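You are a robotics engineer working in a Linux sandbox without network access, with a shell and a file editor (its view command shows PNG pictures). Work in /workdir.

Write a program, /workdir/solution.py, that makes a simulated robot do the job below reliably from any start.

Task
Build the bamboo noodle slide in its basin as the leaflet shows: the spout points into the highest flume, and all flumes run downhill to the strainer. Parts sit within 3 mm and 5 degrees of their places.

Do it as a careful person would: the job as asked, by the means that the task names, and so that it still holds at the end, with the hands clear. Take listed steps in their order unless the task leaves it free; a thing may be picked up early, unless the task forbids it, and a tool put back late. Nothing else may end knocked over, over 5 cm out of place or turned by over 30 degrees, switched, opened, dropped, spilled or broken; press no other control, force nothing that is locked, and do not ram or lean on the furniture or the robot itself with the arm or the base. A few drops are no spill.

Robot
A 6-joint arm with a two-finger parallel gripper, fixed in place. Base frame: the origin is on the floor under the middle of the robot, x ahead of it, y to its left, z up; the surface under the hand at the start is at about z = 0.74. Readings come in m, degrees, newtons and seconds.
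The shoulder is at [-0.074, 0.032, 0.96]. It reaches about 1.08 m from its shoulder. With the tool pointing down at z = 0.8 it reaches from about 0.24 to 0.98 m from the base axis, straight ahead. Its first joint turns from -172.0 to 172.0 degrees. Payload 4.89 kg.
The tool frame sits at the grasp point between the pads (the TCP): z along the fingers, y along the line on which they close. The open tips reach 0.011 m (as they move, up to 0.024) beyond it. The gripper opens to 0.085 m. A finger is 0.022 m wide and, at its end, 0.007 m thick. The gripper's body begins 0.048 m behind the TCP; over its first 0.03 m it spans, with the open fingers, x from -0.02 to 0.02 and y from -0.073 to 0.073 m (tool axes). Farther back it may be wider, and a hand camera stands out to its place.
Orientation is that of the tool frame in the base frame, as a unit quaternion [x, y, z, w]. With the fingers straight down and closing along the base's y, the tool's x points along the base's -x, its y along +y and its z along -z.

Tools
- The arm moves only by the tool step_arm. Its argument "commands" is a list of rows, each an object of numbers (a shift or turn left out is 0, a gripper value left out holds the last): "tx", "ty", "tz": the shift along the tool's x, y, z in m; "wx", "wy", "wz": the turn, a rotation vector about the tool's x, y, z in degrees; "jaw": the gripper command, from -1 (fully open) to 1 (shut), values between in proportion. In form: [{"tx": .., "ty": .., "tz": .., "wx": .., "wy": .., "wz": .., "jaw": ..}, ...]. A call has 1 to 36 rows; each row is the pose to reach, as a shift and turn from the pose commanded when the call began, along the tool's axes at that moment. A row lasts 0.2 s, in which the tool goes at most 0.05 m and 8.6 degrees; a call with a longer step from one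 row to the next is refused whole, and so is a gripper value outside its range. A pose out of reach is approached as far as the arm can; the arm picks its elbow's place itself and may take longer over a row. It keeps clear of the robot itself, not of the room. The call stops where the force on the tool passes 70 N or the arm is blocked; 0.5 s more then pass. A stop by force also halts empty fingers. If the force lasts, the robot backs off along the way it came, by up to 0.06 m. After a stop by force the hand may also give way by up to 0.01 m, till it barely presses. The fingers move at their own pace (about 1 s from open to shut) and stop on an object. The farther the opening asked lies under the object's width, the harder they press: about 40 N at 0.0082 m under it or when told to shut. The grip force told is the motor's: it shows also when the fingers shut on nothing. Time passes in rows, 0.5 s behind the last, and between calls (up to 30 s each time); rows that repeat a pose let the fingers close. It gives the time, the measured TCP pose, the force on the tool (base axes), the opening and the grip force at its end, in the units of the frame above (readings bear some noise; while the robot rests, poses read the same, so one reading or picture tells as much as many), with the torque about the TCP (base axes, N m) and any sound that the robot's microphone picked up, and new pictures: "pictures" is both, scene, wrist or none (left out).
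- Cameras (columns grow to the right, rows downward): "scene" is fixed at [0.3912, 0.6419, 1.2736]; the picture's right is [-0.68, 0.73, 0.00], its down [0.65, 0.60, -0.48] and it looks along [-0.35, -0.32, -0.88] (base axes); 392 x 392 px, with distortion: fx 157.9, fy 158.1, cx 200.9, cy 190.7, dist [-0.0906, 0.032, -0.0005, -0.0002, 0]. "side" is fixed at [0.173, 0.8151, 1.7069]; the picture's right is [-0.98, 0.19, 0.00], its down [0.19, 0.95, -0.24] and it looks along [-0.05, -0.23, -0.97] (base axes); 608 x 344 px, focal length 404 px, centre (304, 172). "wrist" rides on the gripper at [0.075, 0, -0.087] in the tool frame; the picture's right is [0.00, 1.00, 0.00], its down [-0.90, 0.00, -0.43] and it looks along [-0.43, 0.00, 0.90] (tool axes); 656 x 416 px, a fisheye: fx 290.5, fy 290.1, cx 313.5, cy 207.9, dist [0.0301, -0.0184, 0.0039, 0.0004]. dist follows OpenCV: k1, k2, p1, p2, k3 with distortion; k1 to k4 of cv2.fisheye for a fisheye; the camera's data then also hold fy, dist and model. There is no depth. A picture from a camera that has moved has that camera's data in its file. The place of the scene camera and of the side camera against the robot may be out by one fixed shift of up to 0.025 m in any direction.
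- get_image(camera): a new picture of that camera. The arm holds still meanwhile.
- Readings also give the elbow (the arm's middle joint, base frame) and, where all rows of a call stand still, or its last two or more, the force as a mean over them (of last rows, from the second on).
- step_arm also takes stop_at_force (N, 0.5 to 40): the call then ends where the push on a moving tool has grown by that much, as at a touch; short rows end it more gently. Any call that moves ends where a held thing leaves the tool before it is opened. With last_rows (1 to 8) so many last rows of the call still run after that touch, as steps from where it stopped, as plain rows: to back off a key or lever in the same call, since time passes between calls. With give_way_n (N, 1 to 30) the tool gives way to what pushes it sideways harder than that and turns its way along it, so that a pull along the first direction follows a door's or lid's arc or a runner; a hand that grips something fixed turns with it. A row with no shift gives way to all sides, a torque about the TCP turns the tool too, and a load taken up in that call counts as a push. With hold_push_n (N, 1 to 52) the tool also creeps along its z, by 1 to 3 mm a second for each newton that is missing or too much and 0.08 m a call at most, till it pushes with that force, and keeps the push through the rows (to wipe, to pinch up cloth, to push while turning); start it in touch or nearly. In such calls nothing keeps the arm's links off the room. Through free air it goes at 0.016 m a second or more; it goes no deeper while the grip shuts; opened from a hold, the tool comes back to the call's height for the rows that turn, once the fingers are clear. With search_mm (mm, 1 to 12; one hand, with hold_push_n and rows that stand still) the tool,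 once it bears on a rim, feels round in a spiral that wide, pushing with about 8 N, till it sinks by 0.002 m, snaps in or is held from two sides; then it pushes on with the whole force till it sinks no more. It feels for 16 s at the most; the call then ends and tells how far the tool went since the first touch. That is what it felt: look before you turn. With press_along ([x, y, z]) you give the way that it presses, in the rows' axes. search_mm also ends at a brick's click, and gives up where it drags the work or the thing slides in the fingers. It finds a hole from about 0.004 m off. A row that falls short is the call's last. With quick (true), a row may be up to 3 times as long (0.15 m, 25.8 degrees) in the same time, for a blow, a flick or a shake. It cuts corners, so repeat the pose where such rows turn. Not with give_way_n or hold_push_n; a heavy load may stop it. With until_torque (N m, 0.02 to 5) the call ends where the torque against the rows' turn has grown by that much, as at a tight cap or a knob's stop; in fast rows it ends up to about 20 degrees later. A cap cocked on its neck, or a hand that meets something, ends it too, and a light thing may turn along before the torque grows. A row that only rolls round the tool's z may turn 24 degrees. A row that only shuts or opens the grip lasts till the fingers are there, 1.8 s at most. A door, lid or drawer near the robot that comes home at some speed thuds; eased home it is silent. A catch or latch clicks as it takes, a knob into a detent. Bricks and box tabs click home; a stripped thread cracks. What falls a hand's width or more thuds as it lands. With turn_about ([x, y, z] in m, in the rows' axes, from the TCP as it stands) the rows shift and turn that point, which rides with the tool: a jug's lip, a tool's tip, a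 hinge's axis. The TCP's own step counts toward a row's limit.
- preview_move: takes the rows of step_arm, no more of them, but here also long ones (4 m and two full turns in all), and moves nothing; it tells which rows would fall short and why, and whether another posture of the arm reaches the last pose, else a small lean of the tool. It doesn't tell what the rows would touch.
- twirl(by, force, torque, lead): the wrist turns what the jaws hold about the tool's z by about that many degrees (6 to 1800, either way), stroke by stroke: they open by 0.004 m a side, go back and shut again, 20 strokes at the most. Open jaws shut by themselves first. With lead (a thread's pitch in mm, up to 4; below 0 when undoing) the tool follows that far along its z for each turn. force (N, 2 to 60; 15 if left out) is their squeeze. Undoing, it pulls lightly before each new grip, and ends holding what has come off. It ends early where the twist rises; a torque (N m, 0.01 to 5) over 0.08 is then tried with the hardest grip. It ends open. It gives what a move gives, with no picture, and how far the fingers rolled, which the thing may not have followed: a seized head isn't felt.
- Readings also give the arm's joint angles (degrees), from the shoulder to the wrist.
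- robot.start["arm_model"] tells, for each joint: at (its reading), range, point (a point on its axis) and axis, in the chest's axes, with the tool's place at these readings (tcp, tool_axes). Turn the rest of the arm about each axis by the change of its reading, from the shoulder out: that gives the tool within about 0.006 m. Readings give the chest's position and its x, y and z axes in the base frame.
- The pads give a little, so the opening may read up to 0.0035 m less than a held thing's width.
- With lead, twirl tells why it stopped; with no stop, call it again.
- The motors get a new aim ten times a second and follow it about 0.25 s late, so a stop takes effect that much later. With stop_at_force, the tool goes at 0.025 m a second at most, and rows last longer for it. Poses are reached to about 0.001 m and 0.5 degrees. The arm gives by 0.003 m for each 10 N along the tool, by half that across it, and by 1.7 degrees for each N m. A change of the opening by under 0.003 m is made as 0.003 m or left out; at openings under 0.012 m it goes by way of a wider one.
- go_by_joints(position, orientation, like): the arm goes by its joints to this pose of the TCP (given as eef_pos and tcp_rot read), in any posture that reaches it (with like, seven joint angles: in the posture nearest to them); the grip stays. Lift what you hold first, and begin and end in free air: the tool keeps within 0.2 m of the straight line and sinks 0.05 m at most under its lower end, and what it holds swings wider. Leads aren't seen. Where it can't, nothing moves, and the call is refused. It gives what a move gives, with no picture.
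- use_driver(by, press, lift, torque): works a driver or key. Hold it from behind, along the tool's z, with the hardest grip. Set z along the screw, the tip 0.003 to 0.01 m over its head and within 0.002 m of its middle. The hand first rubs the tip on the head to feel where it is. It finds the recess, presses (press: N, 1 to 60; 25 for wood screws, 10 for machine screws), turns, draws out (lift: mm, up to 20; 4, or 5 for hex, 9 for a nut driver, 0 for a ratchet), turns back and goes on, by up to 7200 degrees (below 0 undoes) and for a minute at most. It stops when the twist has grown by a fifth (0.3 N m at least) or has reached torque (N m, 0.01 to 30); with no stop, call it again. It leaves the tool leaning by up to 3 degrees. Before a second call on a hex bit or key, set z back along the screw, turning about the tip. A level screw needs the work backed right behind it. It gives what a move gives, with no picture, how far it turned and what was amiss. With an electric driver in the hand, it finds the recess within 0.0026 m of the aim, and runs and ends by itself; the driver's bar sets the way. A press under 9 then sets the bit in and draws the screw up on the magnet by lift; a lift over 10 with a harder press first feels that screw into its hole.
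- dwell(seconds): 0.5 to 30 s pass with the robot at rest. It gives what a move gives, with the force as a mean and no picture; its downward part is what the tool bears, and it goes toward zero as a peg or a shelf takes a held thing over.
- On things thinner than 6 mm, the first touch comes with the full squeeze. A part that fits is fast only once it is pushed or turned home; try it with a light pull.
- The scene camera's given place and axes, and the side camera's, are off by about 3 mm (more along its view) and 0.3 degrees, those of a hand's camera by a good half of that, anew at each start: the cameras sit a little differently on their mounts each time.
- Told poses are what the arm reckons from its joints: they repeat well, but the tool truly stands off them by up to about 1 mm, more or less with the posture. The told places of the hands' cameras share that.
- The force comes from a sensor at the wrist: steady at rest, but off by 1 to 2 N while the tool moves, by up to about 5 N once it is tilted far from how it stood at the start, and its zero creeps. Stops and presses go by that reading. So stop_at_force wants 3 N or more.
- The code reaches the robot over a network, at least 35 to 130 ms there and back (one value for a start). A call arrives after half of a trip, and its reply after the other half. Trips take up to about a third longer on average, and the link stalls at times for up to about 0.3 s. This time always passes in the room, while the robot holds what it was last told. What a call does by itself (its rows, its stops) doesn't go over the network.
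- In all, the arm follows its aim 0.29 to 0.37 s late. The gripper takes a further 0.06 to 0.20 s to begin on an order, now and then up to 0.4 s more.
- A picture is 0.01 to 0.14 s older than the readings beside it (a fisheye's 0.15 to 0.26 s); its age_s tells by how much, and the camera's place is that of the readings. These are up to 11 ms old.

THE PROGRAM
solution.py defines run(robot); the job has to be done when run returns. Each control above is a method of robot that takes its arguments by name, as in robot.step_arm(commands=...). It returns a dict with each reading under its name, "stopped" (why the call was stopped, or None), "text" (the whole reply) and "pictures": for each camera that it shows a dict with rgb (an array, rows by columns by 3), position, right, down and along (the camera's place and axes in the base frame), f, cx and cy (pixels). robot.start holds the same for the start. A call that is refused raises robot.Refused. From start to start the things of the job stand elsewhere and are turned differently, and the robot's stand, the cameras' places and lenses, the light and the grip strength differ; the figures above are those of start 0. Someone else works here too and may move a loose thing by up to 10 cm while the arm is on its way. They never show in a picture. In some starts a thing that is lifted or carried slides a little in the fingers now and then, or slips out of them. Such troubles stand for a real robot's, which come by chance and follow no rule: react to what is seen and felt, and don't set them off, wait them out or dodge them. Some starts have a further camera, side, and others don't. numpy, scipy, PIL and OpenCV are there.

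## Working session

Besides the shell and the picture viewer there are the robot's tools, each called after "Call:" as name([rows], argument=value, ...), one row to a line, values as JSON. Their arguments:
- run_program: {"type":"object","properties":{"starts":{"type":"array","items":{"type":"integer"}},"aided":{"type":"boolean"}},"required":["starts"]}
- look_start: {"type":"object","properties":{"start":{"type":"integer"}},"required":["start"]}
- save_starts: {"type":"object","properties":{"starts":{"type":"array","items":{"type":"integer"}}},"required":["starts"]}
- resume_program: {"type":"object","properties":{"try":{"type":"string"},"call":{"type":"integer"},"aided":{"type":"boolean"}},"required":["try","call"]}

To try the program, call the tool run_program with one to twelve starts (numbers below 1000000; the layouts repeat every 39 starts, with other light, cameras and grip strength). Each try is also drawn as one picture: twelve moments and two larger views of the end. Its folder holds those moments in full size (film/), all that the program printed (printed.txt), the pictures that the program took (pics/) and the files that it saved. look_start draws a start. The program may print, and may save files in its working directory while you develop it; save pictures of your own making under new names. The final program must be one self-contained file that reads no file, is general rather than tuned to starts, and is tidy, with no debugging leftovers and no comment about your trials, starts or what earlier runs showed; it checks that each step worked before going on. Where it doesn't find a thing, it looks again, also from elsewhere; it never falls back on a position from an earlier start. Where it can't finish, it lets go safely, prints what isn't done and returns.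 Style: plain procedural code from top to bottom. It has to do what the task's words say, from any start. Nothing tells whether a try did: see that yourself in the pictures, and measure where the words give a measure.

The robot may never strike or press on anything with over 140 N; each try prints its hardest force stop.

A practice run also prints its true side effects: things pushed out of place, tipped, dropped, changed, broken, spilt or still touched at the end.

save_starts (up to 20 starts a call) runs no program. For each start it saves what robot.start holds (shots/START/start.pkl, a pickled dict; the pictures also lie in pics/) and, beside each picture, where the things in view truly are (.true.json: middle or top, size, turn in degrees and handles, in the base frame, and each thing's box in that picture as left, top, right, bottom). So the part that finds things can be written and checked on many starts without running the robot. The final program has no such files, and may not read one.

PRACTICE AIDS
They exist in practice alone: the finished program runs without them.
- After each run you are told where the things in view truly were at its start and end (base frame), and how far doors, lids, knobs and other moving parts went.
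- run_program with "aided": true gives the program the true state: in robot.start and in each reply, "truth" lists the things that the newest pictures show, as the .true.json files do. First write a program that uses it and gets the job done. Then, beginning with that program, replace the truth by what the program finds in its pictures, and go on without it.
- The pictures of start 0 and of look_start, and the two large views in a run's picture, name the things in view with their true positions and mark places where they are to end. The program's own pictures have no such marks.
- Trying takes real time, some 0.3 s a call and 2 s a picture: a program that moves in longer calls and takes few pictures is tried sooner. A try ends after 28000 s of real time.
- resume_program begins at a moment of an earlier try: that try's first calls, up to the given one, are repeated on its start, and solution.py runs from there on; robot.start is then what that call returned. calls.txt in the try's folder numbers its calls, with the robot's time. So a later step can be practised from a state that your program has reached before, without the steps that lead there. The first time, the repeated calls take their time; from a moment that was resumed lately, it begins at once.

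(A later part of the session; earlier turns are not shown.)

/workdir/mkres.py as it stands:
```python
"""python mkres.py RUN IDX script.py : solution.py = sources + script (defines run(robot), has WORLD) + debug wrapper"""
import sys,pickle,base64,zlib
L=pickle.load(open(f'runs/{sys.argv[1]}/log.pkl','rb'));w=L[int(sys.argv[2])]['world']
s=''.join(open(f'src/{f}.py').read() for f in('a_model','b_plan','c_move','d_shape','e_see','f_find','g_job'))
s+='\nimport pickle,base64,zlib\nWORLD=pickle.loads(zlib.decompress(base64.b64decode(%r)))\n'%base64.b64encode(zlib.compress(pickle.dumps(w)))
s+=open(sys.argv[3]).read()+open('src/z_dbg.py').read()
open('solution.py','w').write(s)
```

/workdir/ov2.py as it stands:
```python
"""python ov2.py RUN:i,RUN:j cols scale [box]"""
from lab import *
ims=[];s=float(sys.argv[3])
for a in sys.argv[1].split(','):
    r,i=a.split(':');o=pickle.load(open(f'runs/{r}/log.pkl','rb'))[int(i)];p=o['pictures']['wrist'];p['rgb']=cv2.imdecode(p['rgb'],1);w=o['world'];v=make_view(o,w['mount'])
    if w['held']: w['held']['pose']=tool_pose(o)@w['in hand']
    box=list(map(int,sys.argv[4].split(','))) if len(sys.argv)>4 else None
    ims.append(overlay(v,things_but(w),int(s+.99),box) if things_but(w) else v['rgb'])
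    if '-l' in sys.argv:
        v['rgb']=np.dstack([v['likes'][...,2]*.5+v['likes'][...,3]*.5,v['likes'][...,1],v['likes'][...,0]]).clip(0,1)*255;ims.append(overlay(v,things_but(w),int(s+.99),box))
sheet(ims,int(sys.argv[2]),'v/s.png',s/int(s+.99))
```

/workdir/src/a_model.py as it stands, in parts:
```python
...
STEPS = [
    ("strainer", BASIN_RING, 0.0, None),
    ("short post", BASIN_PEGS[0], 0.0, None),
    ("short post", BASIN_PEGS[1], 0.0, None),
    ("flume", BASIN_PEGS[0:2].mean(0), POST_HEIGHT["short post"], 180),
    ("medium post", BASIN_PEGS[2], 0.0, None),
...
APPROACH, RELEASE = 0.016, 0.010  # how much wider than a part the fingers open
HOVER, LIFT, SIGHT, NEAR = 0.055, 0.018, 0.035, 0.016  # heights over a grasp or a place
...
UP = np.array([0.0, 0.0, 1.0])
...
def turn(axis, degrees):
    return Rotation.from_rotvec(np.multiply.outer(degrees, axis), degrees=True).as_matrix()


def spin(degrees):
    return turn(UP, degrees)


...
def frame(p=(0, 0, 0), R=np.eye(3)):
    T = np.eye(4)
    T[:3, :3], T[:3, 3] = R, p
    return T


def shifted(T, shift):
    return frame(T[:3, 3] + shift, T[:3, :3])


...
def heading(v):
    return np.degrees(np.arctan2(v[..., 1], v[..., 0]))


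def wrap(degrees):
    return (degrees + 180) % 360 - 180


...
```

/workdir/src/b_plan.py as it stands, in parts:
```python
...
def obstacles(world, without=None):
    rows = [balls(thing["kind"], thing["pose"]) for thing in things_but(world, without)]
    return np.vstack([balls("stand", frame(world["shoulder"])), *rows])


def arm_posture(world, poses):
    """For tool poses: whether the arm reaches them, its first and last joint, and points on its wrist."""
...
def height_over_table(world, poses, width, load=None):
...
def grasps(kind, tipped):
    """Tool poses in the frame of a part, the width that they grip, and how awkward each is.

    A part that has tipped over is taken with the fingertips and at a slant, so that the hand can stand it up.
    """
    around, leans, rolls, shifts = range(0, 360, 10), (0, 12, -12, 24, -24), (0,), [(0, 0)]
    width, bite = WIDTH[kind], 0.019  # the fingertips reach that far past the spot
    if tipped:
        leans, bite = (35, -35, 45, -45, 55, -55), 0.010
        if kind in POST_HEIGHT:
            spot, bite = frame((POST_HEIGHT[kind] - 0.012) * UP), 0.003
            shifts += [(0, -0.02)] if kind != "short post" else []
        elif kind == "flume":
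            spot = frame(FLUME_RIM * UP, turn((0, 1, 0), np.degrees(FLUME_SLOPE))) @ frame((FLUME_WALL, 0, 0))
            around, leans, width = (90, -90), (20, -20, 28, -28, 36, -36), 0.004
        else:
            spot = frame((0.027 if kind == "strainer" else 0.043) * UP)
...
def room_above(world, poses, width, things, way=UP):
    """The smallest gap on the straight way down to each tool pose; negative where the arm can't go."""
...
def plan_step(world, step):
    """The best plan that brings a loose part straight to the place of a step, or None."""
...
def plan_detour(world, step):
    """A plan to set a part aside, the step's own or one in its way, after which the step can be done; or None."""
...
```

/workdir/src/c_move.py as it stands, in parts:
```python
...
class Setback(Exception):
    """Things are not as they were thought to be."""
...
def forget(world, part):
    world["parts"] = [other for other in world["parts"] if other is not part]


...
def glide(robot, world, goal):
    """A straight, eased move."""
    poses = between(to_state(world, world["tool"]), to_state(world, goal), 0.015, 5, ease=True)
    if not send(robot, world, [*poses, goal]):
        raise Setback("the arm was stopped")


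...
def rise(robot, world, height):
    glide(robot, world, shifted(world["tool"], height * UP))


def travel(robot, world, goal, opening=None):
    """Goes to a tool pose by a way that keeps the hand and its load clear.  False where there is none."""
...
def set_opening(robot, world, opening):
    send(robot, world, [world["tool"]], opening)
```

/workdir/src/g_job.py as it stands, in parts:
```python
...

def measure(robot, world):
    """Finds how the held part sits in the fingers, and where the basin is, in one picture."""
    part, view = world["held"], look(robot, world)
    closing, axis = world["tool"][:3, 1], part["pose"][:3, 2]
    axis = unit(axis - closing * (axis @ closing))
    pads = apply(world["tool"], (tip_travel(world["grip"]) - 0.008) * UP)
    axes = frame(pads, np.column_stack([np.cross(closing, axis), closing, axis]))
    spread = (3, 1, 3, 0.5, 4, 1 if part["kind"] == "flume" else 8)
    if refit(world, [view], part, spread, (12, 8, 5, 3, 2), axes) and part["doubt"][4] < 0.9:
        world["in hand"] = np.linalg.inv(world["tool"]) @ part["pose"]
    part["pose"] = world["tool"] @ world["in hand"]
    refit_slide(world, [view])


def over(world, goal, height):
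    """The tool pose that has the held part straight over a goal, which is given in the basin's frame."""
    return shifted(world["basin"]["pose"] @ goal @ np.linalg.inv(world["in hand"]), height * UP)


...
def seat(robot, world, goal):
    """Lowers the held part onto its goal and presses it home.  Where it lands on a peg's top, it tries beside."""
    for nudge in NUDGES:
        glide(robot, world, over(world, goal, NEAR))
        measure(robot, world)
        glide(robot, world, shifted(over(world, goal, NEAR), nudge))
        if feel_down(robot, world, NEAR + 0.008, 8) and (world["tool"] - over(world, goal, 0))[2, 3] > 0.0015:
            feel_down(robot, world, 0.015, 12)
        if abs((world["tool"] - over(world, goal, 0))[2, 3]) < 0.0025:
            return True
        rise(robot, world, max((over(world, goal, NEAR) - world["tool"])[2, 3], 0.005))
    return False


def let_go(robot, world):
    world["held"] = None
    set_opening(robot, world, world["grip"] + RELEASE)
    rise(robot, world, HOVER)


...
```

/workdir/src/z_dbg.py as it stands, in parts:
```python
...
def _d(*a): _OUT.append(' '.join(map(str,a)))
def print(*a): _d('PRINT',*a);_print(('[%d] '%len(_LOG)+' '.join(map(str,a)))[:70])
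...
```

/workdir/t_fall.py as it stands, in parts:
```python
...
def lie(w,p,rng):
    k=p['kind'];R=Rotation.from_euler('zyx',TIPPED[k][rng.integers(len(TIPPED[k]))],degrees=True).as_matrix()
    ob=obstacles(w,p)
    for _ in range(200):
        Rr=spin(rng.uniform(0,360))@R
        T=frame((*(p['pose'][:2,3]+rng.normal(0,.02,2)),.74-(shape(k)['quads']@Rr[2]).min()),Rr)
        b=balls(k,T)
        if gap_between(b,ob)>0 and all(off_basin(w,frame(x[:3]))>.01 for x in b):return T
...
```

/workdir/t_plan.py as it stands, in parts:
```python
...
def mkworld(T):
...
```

View /workdir/v/s.png

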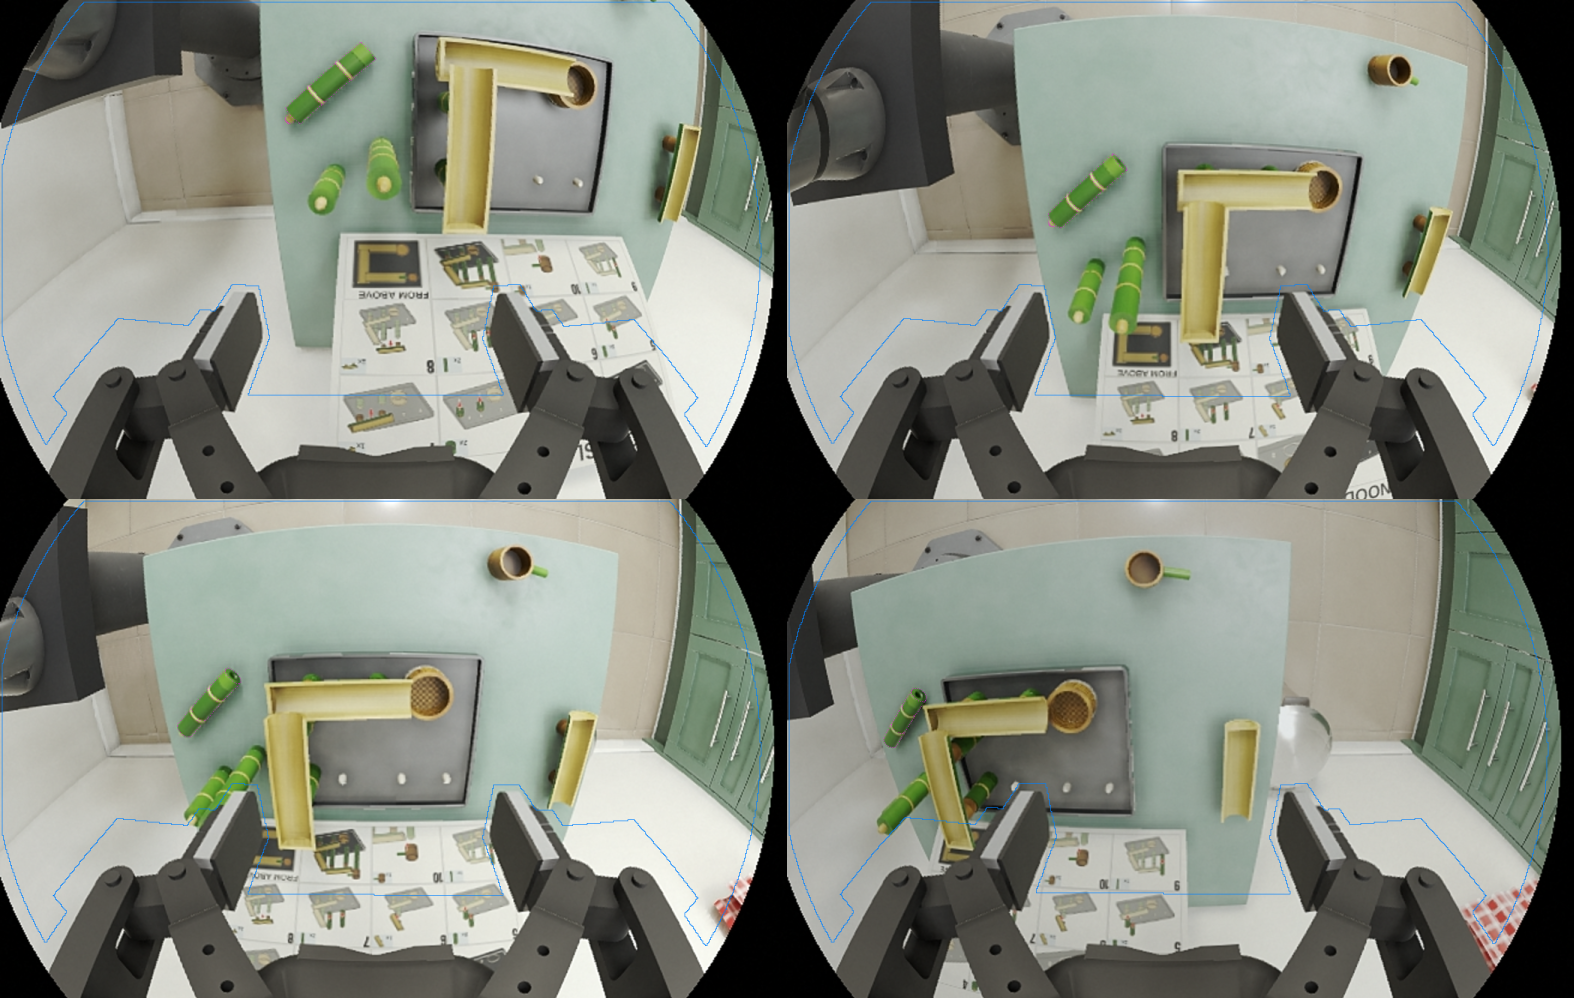

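```bash
cd /workdir; sed -i 's/leans, bite = (35, -35, 45, -45, 55, -55), 0.010/leans, bite = (40, -40, 50, -50, 60, -60, 70, -70, 85, -85), 0.010/' src/b_plan.py
cat > t_fall2.py <<'E'
from t_fall import *
for s in map(int,sys.argv[1:]):
    rng=np.random.default_rng(s);w=mkworld(truth(s));out=[];t0=time.time()
    for i,(k,_,_,yaw) in enumerate(STEPS):
        for n in range(4):
            c=plan_step(w,i) or plan_detour(w,i)
            p=c['part']
            if c['step'] is not None:
                w2=copy.deepcopy(w);q=w2['parts'][[x is p for x in w['parts']].index(True)];T=lie(w2,q,rng)
                if T is not None:
                    q['pose']=T;w2['parts']=[x for x in w2['parts'] if x is q or x['kind']!=k or x['step'] is not None]
                    d=plan_step(w2,i) or plan_detour(w2,i)
                    if not d:
                        holds,width,_=grasps(k,True);P=T@holds;low=height_over_table(w2,P,width+APPROACH)>.003;g=arm_posture(w2,P)[0]
                        gp=room_above(w2,P,width+APPROACH,obstacles(w2,q),-P[:,:3,2])
                        out.append('%s:%d/%d/%d'%(k[:2],low.sum(),(low&g).sum(),(gp>.002).sum()))
            p['pose']=c['goal'];p['step']=c['step'];w['tool']=shifted(c['goal']@c['hold'],UP*HOVER)
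            if c['step'] is not None:break
    print(s,' '.join(out),'%.0fs'%(time.time()-t0),flush=True)
E
(python t_fall2.py 0 1 2 3 > /tmp/a0 2>&1 & python t_fall2.py 4 5 6 7 > /tmp/a1 2>&1; wait); cat /tmp/a0 /tmp/a1
```

```text
0 sh:17/17/0 sh:17/3/2 fl:5/2/0 11s
1 sh:17/17/0 fl:5/0/0 ri:34/0/0 sp:19/3/2 12s
2 sh:17/9/0 fl:5/5/0 fl:5/2/0 ri:34/0/0 17s
3 st:42/2/1 fl:5/0/0 ri:34/0/0 9s
4 sh:17/2/2 fl:5/0/0 fl:5/5/0 fl:5/2/0 10s
5 fl:5/0/0 ta:34/34/0 fl:5/0/0 14s
6 sh:17/3/2 sh:17/17/0 fl:5/2/0 fl:5/0/0 11s
7 sh:17/17/3 fl:5/0/0 me:34/7/0 fl:5/5/0 10s
```

```bash
cd /workdir; python - <<'E'
s=open('mkres.py').read()
s=s.replace("s+='\\nimport pickle","s=s.replace('    world = {\"table\"','    world = WORLD or {\"table\"')\ns+='\\nimport pickle")
s=s.replace("s+=open(sys.argv[3]).read()+","s+=(open(sys.argv[3]).read() if sys.argv[3:] else '')+")
open('mkres.py','w').write(s)
E
grep -E "^2(5[5-9]|60) " runs/014_start6/dbg.txt | cut -c1-80
```

```text
255 568.5 travel<look_from<survey [0.2815, 0.3754, 1.0697] F [-0.1, 0.2, -0.3] w
256 569.5 look<look_from<survey [0.2814, 0.3754, 1.0697] F [-0.1, 0.3, -0.1] w 0
257 571.7 travel<look_from<survey [0.1522, 0.4195, 1.0705] F [0.3, 0.1, 0.1] w 0
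258 572.7 look<look_from<survey [0.1524, 0.4194, 1.0705] F [0.2, 0.1, 0.2] w 0.0
259 574.8 travel<look_from<survey [0.1433, 0.5471, 1.0698] F [0.0, -0.4, -0.1] w
260 575.8 look<look_from<survey [0.1433, 0.547, 1.0699] F [0.0, -0.2, 0.2] w 0.0
```

```bash
cd /workdir; python mkres.py 014_start6 256; grep -c "WORLD or" solution.py
```

```text
1
```

Call:
resume_program(try="014_start6", call=256, aided=true)

```text
start 6: the program ran to its end; ended at 819 s after 115 calls; force stops 0; side effects: none; picture: runs/015_start6/film.png
truly, at the start (base frame, m): somen slide basin middle [0.246, 0.546, 0.75], turned -90.0 degrees; short bamboo post middle [0.326, 0.376, 0.759], turned 56.0 degrees; short bamboo post middle [0.118, 0.303, 0.759], turned 100.0 degrees; bamboo flume middle [0.069, 0.56, 0.765], turned -88.0 degrees; medium bamboo post middle [0.421, 0.292, 0.78], turned -71.0 degrees; medium bamboo post middle [0.187, 0.35, 0.78], turned 93.0 degrees; bamboo flume middle [0.222, 0.736, 0.765], turned -7.0 degrees; tall bamboo post middle [0.137, 0.373, 0.801], turned -83.0 degrees; tall bamboo post middle [0.306, 0.324, 0.801], turned -92.0 degrees; bamboo flume middle [0.277, 0.812, 0.765], turned 3.0 degrees; bamboo riser middle [0.274, 0.381, 0.829], turned -103.0 degrees; spout cup middle [0.03, 0.713, 0.763], turned 83.0 degrees; noodle strainer middle [0.148, 0.821, 0.757], turned -179.0 degrees
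truly, at the end (base frame, m): somen slide basin middle [0.246, 0.546, 0.75], turned -90.0 degrees; short bamboo post middle [0.177, 0.548, 0.767], turned 80.0 degrees; short bamboo post middle [0.176, 0.468, 0.767], turned 98.0 degrees; bamboo flume middle [0.176, 0.509, 0.801], turned 89.0 degrees; medium bamboo post middle [0.298, 0.457, 0.788], turned -39.0 degrees; medium bamboo post middle [0.218, 0.458, 0.788], turned 106.0 degrees; bamboo flume middle [0.258, 0.458, 0.843], turned 179.0 degrees; tall bamboo post middle [0.307, 0.579, 0.809], turned 3.0 degrees; tall bamboo post middle [0.307, 0.499, 0.809], turned -77.0 degrees; bamboo flume middle [0.307, 0.539, 0.885], turned -91.0 degrees; bamboo riser middle [0.308, 0.64, 0.837], turned -91.0 degrees; spout cup middle [0.309, 0.626, 0.939], turned -88.0 degrees; noodle strainer middle [0.184, 0.606, 0.765], turned -180.0 degrees; slide leaflet middle [0.482, 0.536, 0.873], turned -91.0 degrees
```

```bash
cd /workdir; awk '/^STEP 9/{exit} 1' runs/015_start6/dbg.txt | grep -E "search|STEP|depth|PRINT|set_op|look<(take|meas|transfer)|refit tall" | cut -c1-135 | sed 's/^ *//' | head -30;  awk '/^STEP 11/{f=1} f' runs/015_start6/dbg.txt | grep -E "refit spout|depth|slide" | cut -c1-135 | sed 's/^ *//'
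```

```text
refit tall post True 3187 0.88 0.83 d [-0.2, 0.1, 0.0, -0.0, 0.0, -0.0] err [-1.5, 0.3, 0.0]  tilt 0/0.0
search tall post  0.2s None
search tall post (0, 90, 0) 1.2s ([0.159, 0.367, 0.752], 0.83, 'err [-40.4, 47.4, 14.7]  tilt 90/89.5')
refit tall post False 3065 0.02 0.03 d [0.0, 0.0, 0.0, -0.0, 0.0, 0.0] err [-1.0, 175.1, 8.0]  tilt 0/0.0
refit tall post False 3569 0.00 0.00 d [0.0, 0.0, 0.0, -0.0, 0.0, 0.0] err [-0.0, 255.0, 8.0]  tilt 0/0.0
STEP 7 tall post merit 17.2 lean 0 0
13 606.8 look<take<transfer [0.3047, 0.3235, 0.9066] F [0.0, 0.5, 0.1] w 0.042  
refit tall post True 3338 0.92 0.88 d [0.3, -0.0, 0.0, 0.0, 0.0, 0.0] err [-1.2, 0.3, 0.0]  tilt 0/0.0
16 613.7 look<take<transfer [0.3042, 0.3246, 0.8513] F [-0.3, 0.3, 0.3] w 0.042  
refit tall post True 7083 0.94 0.94 d [0.1, 0.2, 0.0, 0.0, 0.0, -0.0] err [-1.2, 0.5, 0.0]  tilt 0/0.0
17 615.4 set_opening<take<transfer [0.3043, 0.3246, 0.8515] F [0.2, 0.1, 1.1] w 0.026  
21 624.4 look<measure<carry [0.3039, 0.4989, 0.8945] F [-0.3, 0.3, 0.1] w 0.0256  
refit tall post True 6234 0.96 0.92 d [-1.2, 0.5, 0.3, -0.3, -0.1, -0.0] err [-0.6, 0.3, 0.5]  tilt 1/0.7
23 627.0 look<measure<seat [0.3059, 0.4991, 0.8748] F [0.0, 0.4, 0.5] w 0.0256  
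refit tall post True 6315 0.95 0.94 d [-0.2, -0.2, 0.2, -0.0, -0.1, 0.0] err [-1.3, 1.0, 1.1]  tilt 0/0.2
depth [0.9, -0.1, 0.8] nudge [0. 0. 0.]
26 631.9 set_opening<let_go<transfer [0.3058, 0.4979, 0.8596] F [-0.2, 0.4, 0.3] w 0.0364  
28 634.6 look<transfer [0.306, 0.4978, 0.914] F [0.1, 0.2, -0.1] w 0.0364  
refit tall post True 3379 0.93 0.83 d [0.4, 0.4, 0.6, 0.0, 0.4, 0.0] err [-1.9, 0.3, 0.6]  tilt 0/0.4
STEP 8 tall post merit 9.6 lean 40 50
31 642.8 look<take<transfer [0.2515, 0.2513, 0.8114] F [1.0, 1.1, 2.3] w 0.0424  
refit tall post True 5742 0.86 0.95 d [-0.9, 0.4, 0.4, 0.1, 0.5, 0.0] err [-40.0, 47.4, 15.6]  tilt 90/90.1
34 649.8 look<take<transfer [0.2301, 0.2785, 0.7691] F [1.0, 0.8, 2.2] w 0.0424  
refit tall post True 10903 0.87 0.96 d [-0.4, 0.0, 0.4, 0.0, -0.2, -0.0] err [-39.7, 47.1, 16.1]  tilt 90/89.9
35 651.5 set_opening<take<transfer [0.2301, 0.2785, 0.7691] F [1.3, 0.7, 2.2] w 0.0256  
40 664.7 look<measure<carry [0.2909, 0.5743, 0.8963] F [3.8, -1.2, -1.5] w 0.0256  
refit tall post True 11043 0.95 0.91 d [5.4, -0.2, -0.8, -0.2, -3.8, 0.0] err [1.0, 1.0, 0.1]  tilt 4/3.7
42 667.5 look<measure<carry [0.2919, 0.5757, 0.8985] F [3.6, -1.1, -1.5] w 0.0256  
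refit tall post True 11024 0.94 0.93 d [-1.8, 0.0, -2.8, 0.0, 0.7, 0.0] err [-3.3, -0.4, -0.6]  tilt 1/0.6
44 670.1 look<measure<seat [0.292, 0.5752, 0.882] F [3.4, -1.2, -1.7] w 0.0256  
refit spout cup True 6039 0.96 0.96 d [0.3, -0.2, 0.0, -0.0, 0.0, 0.2] err [-1.5, -0.2, 0.0] -0.4 tilt 0/0.0
refit spout cup True 12234 0.97 0.88 d [-0.1, -0.3, 0.0, -0.0, 0.0, 0.4] err [-1.2, -0.4, 0.0] 0.0 tilt 0/0.0
refit spout cup True 11087 0.96 0.89 d [0.1, -0.9, -0.2, 0.3, 0.5, 0.4] err [-1.7, 0.2, -0.0] 0.5 tilt 0/0.6
slide 18481 0.99 0.86 [0.1, -0.1, 0.1] err [-2.7, -0.3, -0.0] -0.7 tilt 0/0.0 
refit spout cup True 11078 0.97 0.91 d [0.3, 0.0, 0.3, -0.0, 0.0, 0.1] err [-1.0, 0.7, 0.4] 0.5 tilt 0/0.0
slide 20249 0.99 0.89 [0.1, 0.2, -0.0] err [-2.6, -0.4, -0.0] -0.7 tilt 0/0.0 
depth [0.5, 0.4, 0.3] nudge [0. 0. 0.]
slide 16878 0.99 0.82 [-0.1, 0.2, 0.0] err [-2.4, -0.3, -0.0] -0.7 tilt 0/0.0 
refit spout cup True 6098 0.95 0.95 d [-0.4, 0.5, 0.5, 0.4, -0.0, 2.8] err [-1.4, -0.3, 0.5] 0.1 tilt 0/0.4
slide 60171 0.98 0.75 [-0.2, 0.0, 0.0] err [-2.4, -0.1, -0.0] -0.6 tilt 0/0.0 
refit spout cup True 7386 0.95 0.95 d [-0.1, 0.1, 0.5, 0.4, -0.3, 3.1] err [-1.7, -0.2, 0.5] 0.5 tilt 0/0.5
```

```bash
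cd /workdir; python - <<'E'
def sub(p,a,b):
    s=open(p).read();assert s.count(a)==1,(p,a,s.count(a));open(p,'w').write(s.replace(a,b))
G='src/g_job.py'
sub(G,'''        if abs((world["tool"] - over(world, goal, 0))[2, 3]) < 0.0025:
            return True
''','''        measure(robot, world)
        if abs((world["tool"] - over(world, goal, 0))[2, 3]) < 0.003:
            return True
''')
sub(G,'''def let_go(robot, world):''','''def aim_spout(robot, world, goal):
    """A press may roll the cup between the pads: turns it back on its peg."""
    cup = world["held"]["pose"]
    off = heading(cup[:3, 0]) - heading((world["basin"]["pose"] @ goal)[:3, 0])
    if abs(wrap(off)) > 1:
        glide(robot, world, cup @ frame(R=spin(-off)) @ np.linalg.inv(world["in hand"]))


def let_go(robot, world):''')
sub(G,'''    let_go(robot, world)
    part["pose"] = world["basin"]["pose"] @ goal
''','''    if part["kind"] == "spout cup" and step is not None:
        aim_spout(robot, world, goal)
    let_go(robot, world)
    part["pose"] = world["basin"]["pose"] @ goal
''')
E
cat > src/z_drop.py <<'E'
_take=take;_rng=np.random.default_rng(int(_tm.time()));_DROPS=set(_rng.choice(12,4,replace=False).tolist())
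def take(robot,world,plan):
    r=_take(robot,world,plan)
    if r and plan['step'] in _DROPS:
        _DROPS.discard(plan['step']);part=world['held'];k=part['kind']
        for n in range(20):
            a=_rng.uniform(0,360);ang={'riser':12,'tall post':16,'medium post':25,'flume':35}.get(k,48)
            R=turn(spin(0 if k=='flume' else a)[:,0]*_rng.choice([-1,1]),ang)
            if travel(robot,world,shifted(world['origin']@frame(R=R),.03*UP)@np.linalg.inv(world['in hand'])):break
        _d('DROP',k);_print('[%d] DROP'%len(_LOG),k[:5])
        world['held']=None;forget(world,part);set_opening(robot,world,world['grip']+.02);rise(robot,world,.05)
        raise Setback('')
    return r
E
cat > build.sh <<'E'
cd /workdir
cat src/a_model.py src/b_plan.py src/c_move.py src/d_shape.py src/e_see.py src/f_find.py src/g_job.py > solution.py
[ "$1" = final ] || cat src/z_dbg.py >> solution.py
[ "$1" = drop ] && cat src/z_drop.py >> solution.py
python -c "import solution"
E
sh build.sh drop
```

```text
(no output)
```

Call:
run_program(starts=[23,25,26,28,30,31], aided=true)

```text
start 23: the program ran to its end; ended at 813 s after 360 calls; force stops 0; side effects: none; picture: runs/016_start23/film.png
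truly, at the start (base frame, m): somen slide basin middle [0.226, 0.611, 0.75], turned -90.0 degrees; short bamboo post middle [0.134, 0.36, 0.759], turned 23.0 degrees; short bamboo post middle [0.071, 0.481, 0.759], turned 41.0 degrees; bamboo flume middle [0.057, 0.642, 0.765], turned -98.0 degrees; medium bamboo post middle [0.401, 0.38, 0.78], turned -173.0 degrees; medium bamboo post middle [0.252, 0.361, 0.78], turned -101.0 degrees; bamboo flume middle [0.242, 0.801, 0.765], turned -3.0 degrees; tall bamboo post middle [0.336, 0.446, 0.801], turned -61.0 degrees; tall bamboo post middle [0.182, 0.415, 0.801], turned -59.0 degrees; bamboo flume middle [0.233, 0.869, 0.765], turned -2.0 degrees; bamboo riser middle [0.28, 0.443, 0.829], turned -116.0 degrees; spout cup middle [0.036, 0.78, 0.763], turned 172.0 degrees; noodle strainer middle [0.077, 0.854, 0.757], turned 89.0 degrees
truly, at the end (base frame, m): somen slide basin middle [0.226, 0.611, 0.75], turned -90.0 degrees; short bamboo post middle [0.157, 0.614, 0.767], turned -94.0 degrees; short bamboo post middle [0.157, 0.534, 0.767], turned -2.0 degrees; bamboo flume middle [0.157, 0.575, 0.801], turned 90.0 degrees; medium bamboo post middle [0.199, 0.523, 0.788], turned -129.0 degrees; medium bamboo post middle [0.279, 0.523, 0.788], turned -85.0 degrees; bamboo flume middle [0.239, 0.523, 0.843], turned 179.0 degrees; tall bamboo post middle [0.287, 0.565, 0.809], turned -111.0 degrees; tall bamboo post middle [0.288, 0.644, 0.809], turned -61.0 degrees; bamboo flume middle [0.287, 0.605, 0.885], turned -91.0 degrees; bamboo riser middle [0.288, 0.706, 0.837], turned -101.0 degrees; spout cup middle [0.288, 0.692, 0.939], turned -91.0 degrees; noodle strainer middle [0.164, 0.671, 0.765], turned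 77.0 degrees; slide leaflet middle [0.475, 0.663, 0.873], turned -90.0 degrees
[35] DROP strai
[37] Setback: .
[73] DROP short
[75] Setback: .
[112] DROP short
[114] Setback: .
[317] DROP spout
[319] Setback: .

start 25: the program ran to its end; ended at 859 s after 370 calls; force stops 0; side effects: none; picture: runs/016_start25/film.png
truly, at the start (base frame, m): somen slide basin middle [0.202, 0.62, 0.75], turned -91.0 degrees; short bamboo post middle [0.251, 0.394, 0.759], turned 119.0 degrees; short bamboo post middle [0.216, 0.457, 0.759], turned 176.0 degrees; bamboo flume middle [0.008, 0.59, 0.765], turned -84.0 degrees; medium bamboo post middle [0.078, 0.405, 0.78], turned 101.0 degrees; medium bamboo post middle [0.079, 0.353, 0.78], turned 116.0 degrees; bamboo flume middle [0.195, 0.79, 0.765], turned 0.0 degrees; tall bamboo post middle [0.161, 0.421, 0.801], turned -100.0 degrees; tall bamboo post middle [0.156, 0.345, 0.801], turned -94.0 degrees; bamboo flume middle [0.158, 0.868, 0.765], turned 10.0 degrees; bamboo riser middle [0.213, 0.337, 0.829], turned -100.0 degrees; spout cup middle [0.006, 0.733, 0.763], turned -158.0 degrees; noodle strainer middle [0.027, 0.821, 0.757], turned -82.0 degrees; slide leaflet middle [0.437, 0.621, 0.873], turned -89.0 degrees
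truly, at the end (base frame, m): somen slide basin middle [0.202, 0.62, 0.75], turned -91.0 degrees; short bamboo post middle [0.134, 0.623, 0.767], turned 128.0 degrees; short bamboo post middle [0.133, 0.543, 0.767], turned -169.0 degrees; bamboo flume middle [0.215, 0.531, 0.843], turned 179.0 degrees; medium bamboo post middle [0.175, 0.532, 0.788], turned 53.0 degrees; medium bamboo post middle [0.255, 0.531, 0.788], turned 154.0 degrees; bamboo flume middle [0.134, 0.582, 0.801], turned 89.0 degrees; tall bamboo post middle [0.264, 0.572, 0.809], turned -116.0 degrees; tall bamboo post middle [0.265, 0.653, 0.809], turned -78.0 degrees; bamboo flume middle [0.264, 0.613, 0.885], turned -91.0 degrees; bamboo riser middle [0.265, 0.714, 0.837], turned -81.0 degrees; spout cup middle [0.265, 0.699, 0.939], turned -91.0 degrees; noodle strainer middle [0.141, 0.68, 0.765], turned -100.0 degrees; slide leaflet middle [0.437, 0.621, 0.873], turned -89.0 degrees
[71] DROP short
[73] Setback: .
[150] DROP mediu
[152] Setback: .
[163] aside medium post
[249] DROP tall 
[251] Setback: .
[327] DROP spout
[329] Setback: .

start 26: the program ran to its end; ended at 798 s after 363 calls; force stops 0; side effects: none; picture: runs/016_start26/film.png
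truly, at the start (base frame, m): somen slide basin middle [0.483, 0.299, 0.75], turned -135.0 degrees; short bamboo post middle [0.214, 0.275, 0.759], turned -155.0 degrees; short bamboo post middle [0.32, 0.157, 0.759], turned -123.0 degrees; bamboo flume middle [0.345, 0.432, 0.765], turned -137.0 degrees; medium bamboo post middle [0.263, 0.308, 0.78], turned -155.0 degrees; medium bamboo post middle [0.135, 0.212, 0.78], turned 155.0 degrees; bamboo flume middle [0.637, 0.404, 0.765], turned -41.0 degrees; tall bamboo post middle [0.349, 0.108, 0.801], turned -124.0 degrees; tall bamboo post middle [0.221, 0.21, 0.801], turned -122.0 degrees; bamboo flume middle [0.741, 0.414, 0.765], turned -55.0 degrees; bamboo riser middle [0.405, 0.091, 0.829], turned -136.0 degrees; spout cup middle [0.449, 0.523, 0.763], turned 76.0 degrees; noodle strainer middle [0.538, 0.608, 0.757], turned -56.0 degrees; slide leaflet middle [0.65, 0.123, 0.873], turned -134.0 degrees
truly, at the end (base frame, m): somen slide basin middle [0.483, 0.299, 0.75], turned -135.0 degrees; short bamboo post middle [0.436, 0.349, 0.767], turned -174.0 degrees; short bamboo post middle [0.379, 0.293, 0.767], turned -91.0 degrees; bamboo flume middle [0.43, 0.228, 0.843], turned 135.0 degrees; medium bamboo post middle [0.402, 0.256, 0.788], turned -155.0 degrees; medium bamboo post middle [0.458, 0.199, 0.788], turned 127.0 degrees; bamboo flume middle [0.407, 0.322, 0.801], turned 45.0 degrees; tall bamboo post middle [0.494, 0.223, 0.809], turned -92.0 degrees; tall bamboo post middle [0.551, 0.28, 0.809], turned -137.0 degrees; bamboo flume middle [0.522, 0.251, 0.885], turned -135.0 degrees; bamboo riser middle [0.593, 0.323, 0.837], turned -108.0 degrees; spout cup middle [0.583, 0.312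, 0.939], turned -136.0 degrees; noodle strainer middle [0.481, 0.386, 0.765], turned -110.0 degrees; slide leaflet middle [0.65, 0.123, 0.873], turned -134.0 degrees
[35] DROP strai
[37] Setback: .
[74] DROP short
[76] Setback: .
[117] DROP short
[119] Setback: .
[130] aside tall post
[320] DROP spout
[322] Setback: .

start 28: the program ran to its end; ended at 371 s after 132 calls; force stops 0; side effects: none; picture: runs/016_start28/film.png
truly, at the start (base frame, m): somen slide basin middle [0.334, 0.561, 0.75], turned -90.0 degrees; short bamboo post middle [0.416, 0.338, 0.759], turned 21.0 degrees; short bamboo post middle [0.29, 0.319, 0.759], turned -64.0 degrees; bamboo flume middle [0.153, 0.554, 0.765], turned -84.0 degrees; medium bamboo post middle [0.154, 0.367, 0.78], turned -153.0 degrees; medium bamboo post middle [0.426, 0.395, 0.78], turned 45.0 degrees; bamboo flume middle [0.335, 0.746, 0.765], turned 4.0 degrees; tall bamboo post middle [0.264, 0.393, 0.801], turned -51.0 degrees; tall bamboo post middle [0.36, 0.317, 0.801], turned -89.0 degrees; bamboo flume middle [0.418, 0.824, 0.765], turned -7.0 degrees; bamboo riser middle [0.405, 0.285, 0.829], turned -87.0 degrees; spout cup middle [0.14, 0.706, 0.763], turned 66.0 degrees; noodle strainer middle [0.196, 0.807, 0.757], turned -22.0 degrees; slide leaflet middle [0.584, 0.552, 0.873], turned -91.0 degrees
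truly, at the end (base frame, m): somen slide basin middle [0.334, 0.561, 0.751], turned -90.0 degrees; short bamboo post middle [0.416, 0.338, 0.759], turned 21.0 degrees; short bamboo post middle [0.342, 0.274, 0.753], turned -9.0 degrees; bamboo flume middle [0.153, 0.554, 0.765], turned -84.0 degrees; medium bamboo post middle [0.154, 0.367, 0.78], turned -153.0 degrees; medium bamboo post middle [0.426, 0.395, 0.78], turned 45.0 degrees; bamboo flume middle [0.343, 0.756, 0.757], turned 19.0 degrees; tall bamboo post middle [0.264, 0.393, 0.801], turned -51.0 degrees; tall bamboo post middle [0.36, 0.317, 0.801], turned -89.0 degrees; bamboo flume middle [0.418, 0.824, 0.765], turned -7.0 degrees; bamboo riser middle [0.405, 0.285, 0.829], turned -87.0 degrees; spout cup middle [0.14, 0.706, 0.763], turned 66.0 degrees; noodle strainer middle [0.271, 0.62, 0.765], turned -44.0 degrees; slide leaflet middle [0.584, 0.552, 0.873], turned -91.0 degrees
[35] DROP strai
[37] Setback: .
[74] DROP short
[76] Setback: .
[94] Setback: the fingers did not get round the short post.
[112] Setback: the fingers did not get round the short post.
[130] Setback: the fingers did not get round the short post.
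[133] Not done: step 2 (short post), step 3 (short post), step 4 (flum

start 30: the program ran to its end; ended at 880 s after 374 calls; force stops 0; side effects: none; picture: runs/016_start30/film.png
truly, at the start (base frame, m): somen slide basin middle [0.289, 0.557, 0.75], turned -87.0 degrees; short bamboo post middle [0.185, 0.29, 0.759], turned -39.0 degrees; short bamboo post middle [0.292, 0.296, 0.759], turned 177.0 degrees; bamboo flume middle [0.114, 0.568, 0.765], turned 105.0 degrees; medium bamboo post middle [0.099, 0.284, 0.78], turned -78.0 degrees; medium bamboo post middle [0.398, 0.297, 0.78], turned 109.0 degrees; bamboo flume middle [0.309, 0.748, 0.765], turned -4.0 degrees; tall bamboo post middle [0.242, 0.346, 0.801], turned -117.0 degrees; tall bamboo post middle [0.164, 0.355, 0.801], turned -99.0 degrees; bamboo flume middle [0.307, 0.816, 0.765], turned -2.0 degrees; bamboo riser middle [0.337, 0.388, 0.829], turned -87.0 degrees; spout cup middle [0.07, 0.701, 0.763], turned -56.0 degrees; noodle strainer middle [0.167, 0.772, 0.757], turned -82.0 degrees; slide leaflet middle [0.536, 0.529, 0.873], turned -90.0 degrees
truly, at the end (base frame, m): somen slide basin middle [0.289, 0.558, 0.75], turned -87.0 degrees; short bamboo post middle [0.224, 0.477, 0.767], turned -66.0 degrees; short bamboo post middle [0.221, 0.557, 0.767], turned -49.0 degrees; bamboo flume middle [0.306, 0.471, 0.843], turned -177.0 degrees; medium bamboo post middle [0.346, 0.473, 0.788], turned -91.0 degrees; medium bamboo post middle [0.266, 0.469, 0.788], turned 159.0 degrees; bamboo flume middle [0.222, 0.517, 0.801], turned 93.0 degrees; tall bamboo post middle [0.349, 0.595, 0.809], turned -73.0 degrees; tall bamboo post middle [0.353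, 0.515, 0.809], turned 37.0 degrees; bamboo flume middle [0.351, 0.555, 0.885], turned -87.0 degrees; bamboo riser middle [0.347, 0.656, 0.837], turned -71.0 degrees; spout cup middle [0.348, 0.641, 0.939], turned -88.0 degrees; noodle strainer middle [0.224, 0.615, 0.765], turned -94.0 degrees; slide leaflet middle [0.536, 0.529, 0.873], turned -90.0 degrees
[55] DROP short
[57] Setback: .
[87] aside short post
[135] DROP flume
[137] Setback: .
[232] DROP tall 
[234] Setback: .
[296] DROP flume
[298] Setback: .

start 31: the program ran to its end; ended at 991 s after 383 calls; force stops 0; side effects: none; picture: runs/016_start31/film.png
truly, at the start (base frame, m): somen slide basin middle [0.489, 0.286, 0.75], turned -133.0 degrees; short bamboo post middle [0.406, 0.061, 0.759], turned -111.0 degrees; short bamboo post middle [0.24, 0.306, 0.759], turned 7.0 degrees; bamboo flume middle [0.359, 0.432, 0.765], turned -125.0 degrees; medium bamboo post middle [0.232, 0.247, 0.78], turned 132.0 degrees; medium bamboo post middle [0.282, 0.211, 0.78], turned 76.0 degrees; bamboo flume middle [0.65, 0.394, 0.765], turned -38.0 degrees; tall bamboo post middle [0.388, 0.152, 0.801], turned -135.0 degrees; tall bamboo post middle [0.323, 0.131, 0.801], turned -149.0 degrees; bamboo flume middle [0.694, 0.457, 0.765], turned -41.0 degrees; bamboo riser middle [0.44, -0.007, 0.829], turned -144.0 degrees; spout cup middle [0.478, 0.508, 0.763], turned -100.0 degrees; noodle strainer middle [0.567, 0.544, 0.757], turned 40.0 degrees
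truly, at the end (base frame, m): somen slide basin middle [0.489, 0.286, 0.75], turned -133.0 degrees; short bamboo post middle [0.387, 0.275, 0.767], turned -110.0 degrees; short bamboo post middle [0.441, 0.334, 0.767], turned -5.0 degrees; bamboo flume middle [0.414, 0.304, 0.801], turned 47.0 degrees; medium bamboo post middle [0.469, 0.185, 0.788], turned 117.0 degrees; medium bamboo post middle [0.41, 0.239, 0.788], turned 80.0 degrees; bamboo flume middle [0.44, 0.212, 0.843], turned 137.0 degrees; tall bamboo post middle [0.504, 0.21, 0.809], turned -133.0 degrees; tall bamboo post middle [0.558, 0.268, 0.809], turned -131.0 degrees; bamboo flume middle [0.531, 0.239, 0.885], turned -133.0 degrees; bamboo riser middle [0.6, 0.313, 0.837], turned -114.0 degrees; spout cup middle [0.59, 0.302, 0.939], turned -133.0 degrees; noodle strainer middle [0.484, 0.372, 0.765], turned 27.0 degrees; slide leaflet middle [0.686, 0.14, 0.873], turned -134.0 degrees
[47] Setback: the short post is not where it was.
[65] Setback: the fingers did not get round the short post.
[122] DROP flume
[124] Setback: .
[165] DROP mediu
[167] Setback: .
[226] DROP flume
[228] Setback: .
[306] DROP flume
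[308] Setback: .
```

```bash
cd /workdir; for s in 23 25 26 28 30 31; do echo "== $s $(tail -1 runs/016_start$s/dbg.txt)"; awk '/^DROP/{f=1} f&&/search.*\[/{print} /^STEP/{if(f)print; f=0}' runs/016_start$s/dbg.txt | sed -E 's/^ *search //; s/[0-9.]+s \(\[[^]]*\],//; s/.err \[[^]]*\]//; s/merit//' | tr -d "')" | tr '\n' ';' | cut -c1-640; echo; done; awk '/^ *76 /{f=1} f' runs/016_start28/dbg.txt | grep -vE "survey|slide" | grep -E "take|STEP|short|PRINT|flume" | cut -c1-175 | sed 's/^ *//' | head -24
```

```text
== 23 cpu 131
strainer   0.67,   tilt 0/0.0;strainer (0, 90, 0  0.55,   tilt 0/107.4;STEP 0 strainer  20.8 lean 0 0;short post   0.74,   tilt 0/0.0;STEP 1 short post  20.8 lean 0 0;short post   0.4,   tilt 90/0.0;short post (0, 90, 0  0.81,   tilt 90/90.2;STEP 2 short post  12.3 lean 50 40;spout cup   0.62,  0.3 tilt 0/0.0;spout cup (-73, 90, 0  0.33,  10.2 tilt 0/89.6;STEP 11 spout cup  19.3 lean 0 0;

== 25 cpu 158
short post   0.29,   tilt 90/0.0;short post (0, 90, 0  0.85,   tilt 90/89.1;STEP 2 short post  5.9 lean 39 50;medium post (0, 90, 0  0.88,   tilt 90/89.9;STEP None medium post  -8.0 lean 10 85;tall post   0.75,   tilt 0/0.0;STEP 8 tall post  20.6 lean 0 0;spout cup   0.74,  -0.4 tilt 0/0.0;STEP 11 spout cup  19.5 lean 0 0;

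== 26 cpu 126
strainer   0.73,   tilt 0/0.0;strainer (0, 90, 0  0.58,   tilt 0/98.0;STEP 0 strainer  20.8 lean 0 0;short post   0.82,   tilt 0/0.0;short post (0, 90, 0  0.45,   tilt 0/83.1;STEP 1 short post  17.2 lean 24 24;short post   0.79,   tilt 0/0.0;short post (0, 90, 0  0.37,   tilt 0/85.3;STEP None tall post  19.7 lean 0 0;spout cup   0.71,  -0.2 tilt 0/0.0;spout cup (73, 90, 0  0.31,  -9.4 tilt 0/87.5;spout cup (-73, 90, 0  0.28,  59.4 tilt 0/109.0;STEP 11 spout cup  18.6 lean 0 0;

== 28 cpu 97
flume (0, 0, 78  0.61,  168.5 tilt 78/77.5;flume (0, 0, -78  0.82,  -0.4 tilt 78/77.7;strainer   0.82,   tilt 0/0.0;strainer (0, 90, 0  0.64,   tilt 0/100.9;STEP 0 strainer  20.9 lean 0 0;short post   0.34,   tilt 90/0.0;short post (0, 90, 0  0.81,   tilt 90/90.4;STEP 1 short post  8.5 lean 24 24;

== 30 cpu 156
tall post (0, 90, 0  0.83,   tilt 90/90.4;short post   0.39,   tilt 90/0.0;short post (0, 90, 0  0.84,   tilt 90/88.2;STEP 1 short post  19.4 lean 0 0;flume   0.89,  -0.1 tilt 0/0.0;STEP 3 flume  16.1 lean 0 0;tall post (0, 90, 0  0.8,   tilt 90/90.1;STEP 7 tall post  9.2 lean 40 50;flume   0.82,  0.3 tilt 0/0.0;STEP 9 flume  19.9 lean 0 0;

== 31 cpu 219
flume   0.67,  -0.5 tilt 0/0.0;STEP 3 flume  19.2 lean 0 0;medium post   0.73,   tilt 0/0.0;STEP 4 medium post  17.2 lean 0 0;flume   0.68,  -0.1 tilt 0/0.0;STEP 6 flume  18.9 lean 0 0;flume   0.69,  -0.1 tilt 0/0.0;flume (0, 0, 78  0.56,  -1.7 tilt 0/25.0;flume (0, 0, -78  0.46,  -177.4 tilt 0/28.1;STEP 9 flume  19.9 lean 0 0;

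refit flume True 10388 0.89 0.92 d [-0.2, -0.3, 0.0, 0.0, -0.0, 0.1] err [7.6, -24.0, 22.7] -0.4 tilt 78/77.6
refit flume True 9935 0.89 0.86 d [-0.1, 0.0, 0.0, -0.0, 0.0, -0.0] err [-0.3, -1.2, 0.0] 0.3 tilt 0/0.0
refit flume True 10911 0.94 0.95 d [0.1, 0.1, 0.0, 0.0, 0.0, -0.0] err [0.0, -1.4, 0.0] -0.5 tilt 0/0.0
refit short post True 1514 0.89 0.95 d [0.0, -0.1, 0.0, -0.0, 0.0, 0.0] err [0.2, -1.3, -0.0]  tilt 0/0.0
search short post  0.2s ([0.341, 0.279, 0.74], 0.34, 'err [-1.1, 4.7, 3.0]  tilt 90/0.0')
search short post (0, 90, 0) 1.1s ([0.345, 0.292, 0.753], 0.81, 'err [2.7, 17.5, 15.8]  tilt 90/90.4')
refit short post False 982 0.00 0.00 d [-0.0, -0.0, 0.0, 0.0, -0.0, 0.0] err [-150.8, 144.1, 8.0]  tilt 0/0.0
refit short post False 1004 0.00 0.00 d [0.0, -0.0, 0.0, 0.0, -0.0, 0.0] err [-150.5, 224.1, 8.0]  tilt 0/0.0
STEP 1 short post merit 8.5 lean 24 24
87 255.0 travel<take<transfer [0.412, 0.3798, 0.9943] F [1.3, -0.3, -0.9] w 0.042  
88 258.2 travel<take<transfer [0.4168, 0.3387, 0.825] F [0.6, -0.2, -1.4] w 0.042  
89 259.2 look<take<transfer [0.4168, 0.3387, 0.8252] F [0.6, -0.4, -1.5] w 0.042  
refit short post True 789 1.00 0.99 d [-0.0, 1.0, 0.0, -0.0, 0.0, -0.0] err [0.2, -0.3, -0.0]  tilt 0/0.0
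90 260.5 glide<take<transfer [0.4165, 0.3399, 0.8245] F [0.3, -0.4, -0.5] w 0.042  
91 265.0 feel_down<take<transfer [0.4168, 0.3398, 0.7699] F [0.8, 0.2, -0.8] w 0.042  
92 266.0 look<take<transfer [0.4168, 0.3398, 0.77] F [0.8, 0.0, -0.9] w 0.042  
refit short post False 0 0.00 0.00 d [-0.0, 0.0, 0.0, 0.0, 0.0, 0.0] err [0.2, -0.3, -0.0]  tilt 0/0.0
93 268.4 glide<take<transfer [0.4166, 0.3398, 0.8244] F [0.4, 0.0, -1.9] w 0.042  
PRINT Setback: the fingers did not get round the short post.
refit short post True 1659 0.88 0.89 d [0.1, 0.1, -0.0, 0.6, 0.5, 0.0] err [2.7, 17.6, 15.7]  tilt 90/90.9
refit flume True 10389 0.88 0.92 d [0.1, 0.1, 0.1, 0.0, 0.0, -0.2] err [7.6, -23.9, 22.7] -0.4 tilt 78/77.6
refit flume True 9929 0.89 0.87 d [0.0, 0.1, 0.0, 0.0, 0.0, -0.0] err [-0.3, -1.2, 0.0] 0.3 tilt 0/0.0
refit flume True 10845 0.94 0.96 d [-0.2, -0.0, 0.0, 0.0, 0.0, 0.0] err [-0.0, -1.2, 0.0] -0.5 tilt 0/0.0
refit short post True 1507 0.89 0.97 d [-0.1, -0.8, 0.0, -0.0, -0.0, -0.0] err [0.1, -1.1, -0.0]  tilt 0/0.0
```

```bash
cd /workdir; awk '/^STEP 1/{f=1} /^ *66 /{exit} f' runs/016_start31/dbg.txt | grep -vE "survey|slide" | grep -E "take|STEP|short|PRINT" | cut -c1-175 | sed 's/^ *//'
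```

```text
STEP 1 short post merit 20.9 lean 0 0
44 138.0 travel<take<transfer [0.2372, 0.3247, 0.9712] F [0.4, 0.5, 0.2] w 0.0424  
45 140.0 travel<take<transfer [0.2398, 0.3057, 0.8254] F [0.4, 0.1, 0.1] w 0.042  
46 141.0 look<take<transfer [0.2397, 0.3058, 0.8255] F [0.4, 0.1, 0.2] w 0.0424  
refit short post False 1097 0.50 0.41 d [0.0, 0.0, 0.0, -0.0, 0.0, -0.0] err [-0.6, -0.6, 0.0]  tilt 0/0.0
PRINT Setback: the short post is not where it was.
refit short post True 1158 0.86 0.96 d [0.5, -0.2, -0.0, -0.0, 0.0, -0.0] err [-0.1, -0.8, 0.0]  tilt 0/0.0
refit short post True 1207 0.83 0.93 d [0.3, -0.1, -0.0, -0.0, -0.0, 0.0] err [-0.9, -0.8, -0.0]  tilt 0/0.0
STEP 1 short post merit 20.6 lean 0 0
58 183.1 travel<take<transfer [0.3723, 0.3493, 1.0133] F [-0.1, 0.4, 0.2] w 0.042  
59 187.7 travel<take<transfer [0.2394, 0.3051, 0.8259] F [-0.3, 0.4, 0.3] w 0.042  
60 188.7 look<take<transfer [0.2394, 0.3052, 0.826] F [-0.1, 0.3, 0.3] w 0.042  
refit short post True 1580 0.79 0.65 d [0.2, -0.1, 0.0, 0.0, 0.0, 0.0] err [0.2, -1.0, 0.0]  tilt 0/0.0
61 190.4 glide<take<transfer [0.2407, 0.3054, 0.8247] F [0.1, 0.4, -0.2] w 0.042  
62 195.0 feel_down<take<transfer [0.2405, 0.3051, 0.7698] F [0.0, -0.2, 0.2] w 0.042  
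63 196.0 look<take<transfer [0.2405, 0.3051, 0.7698] F [0.0, -0.2, 0.3] w 0.042  
refit short post False 3088 0.72 0.34 d [0.0, -0.0, 0.0, 0.0, -0.0, 0.0] err [0.2, -1.0, 0.0]  tilt 0/0.0
64 198.3 glide<take<transfer [0.2404, 0.3049, 0.825] F [-0.2, 0.2, -0.3] w 0.042  
PRINT Setback: the fingers did not get round the short post.
```

```bash
cd /workdir; python ov2.py 016_start28:89,016_start28:92,016_start31:46,016_start31:60,016_start31:63 4 2.5 230,110,400,330 -l
```

```text
(no output)
```

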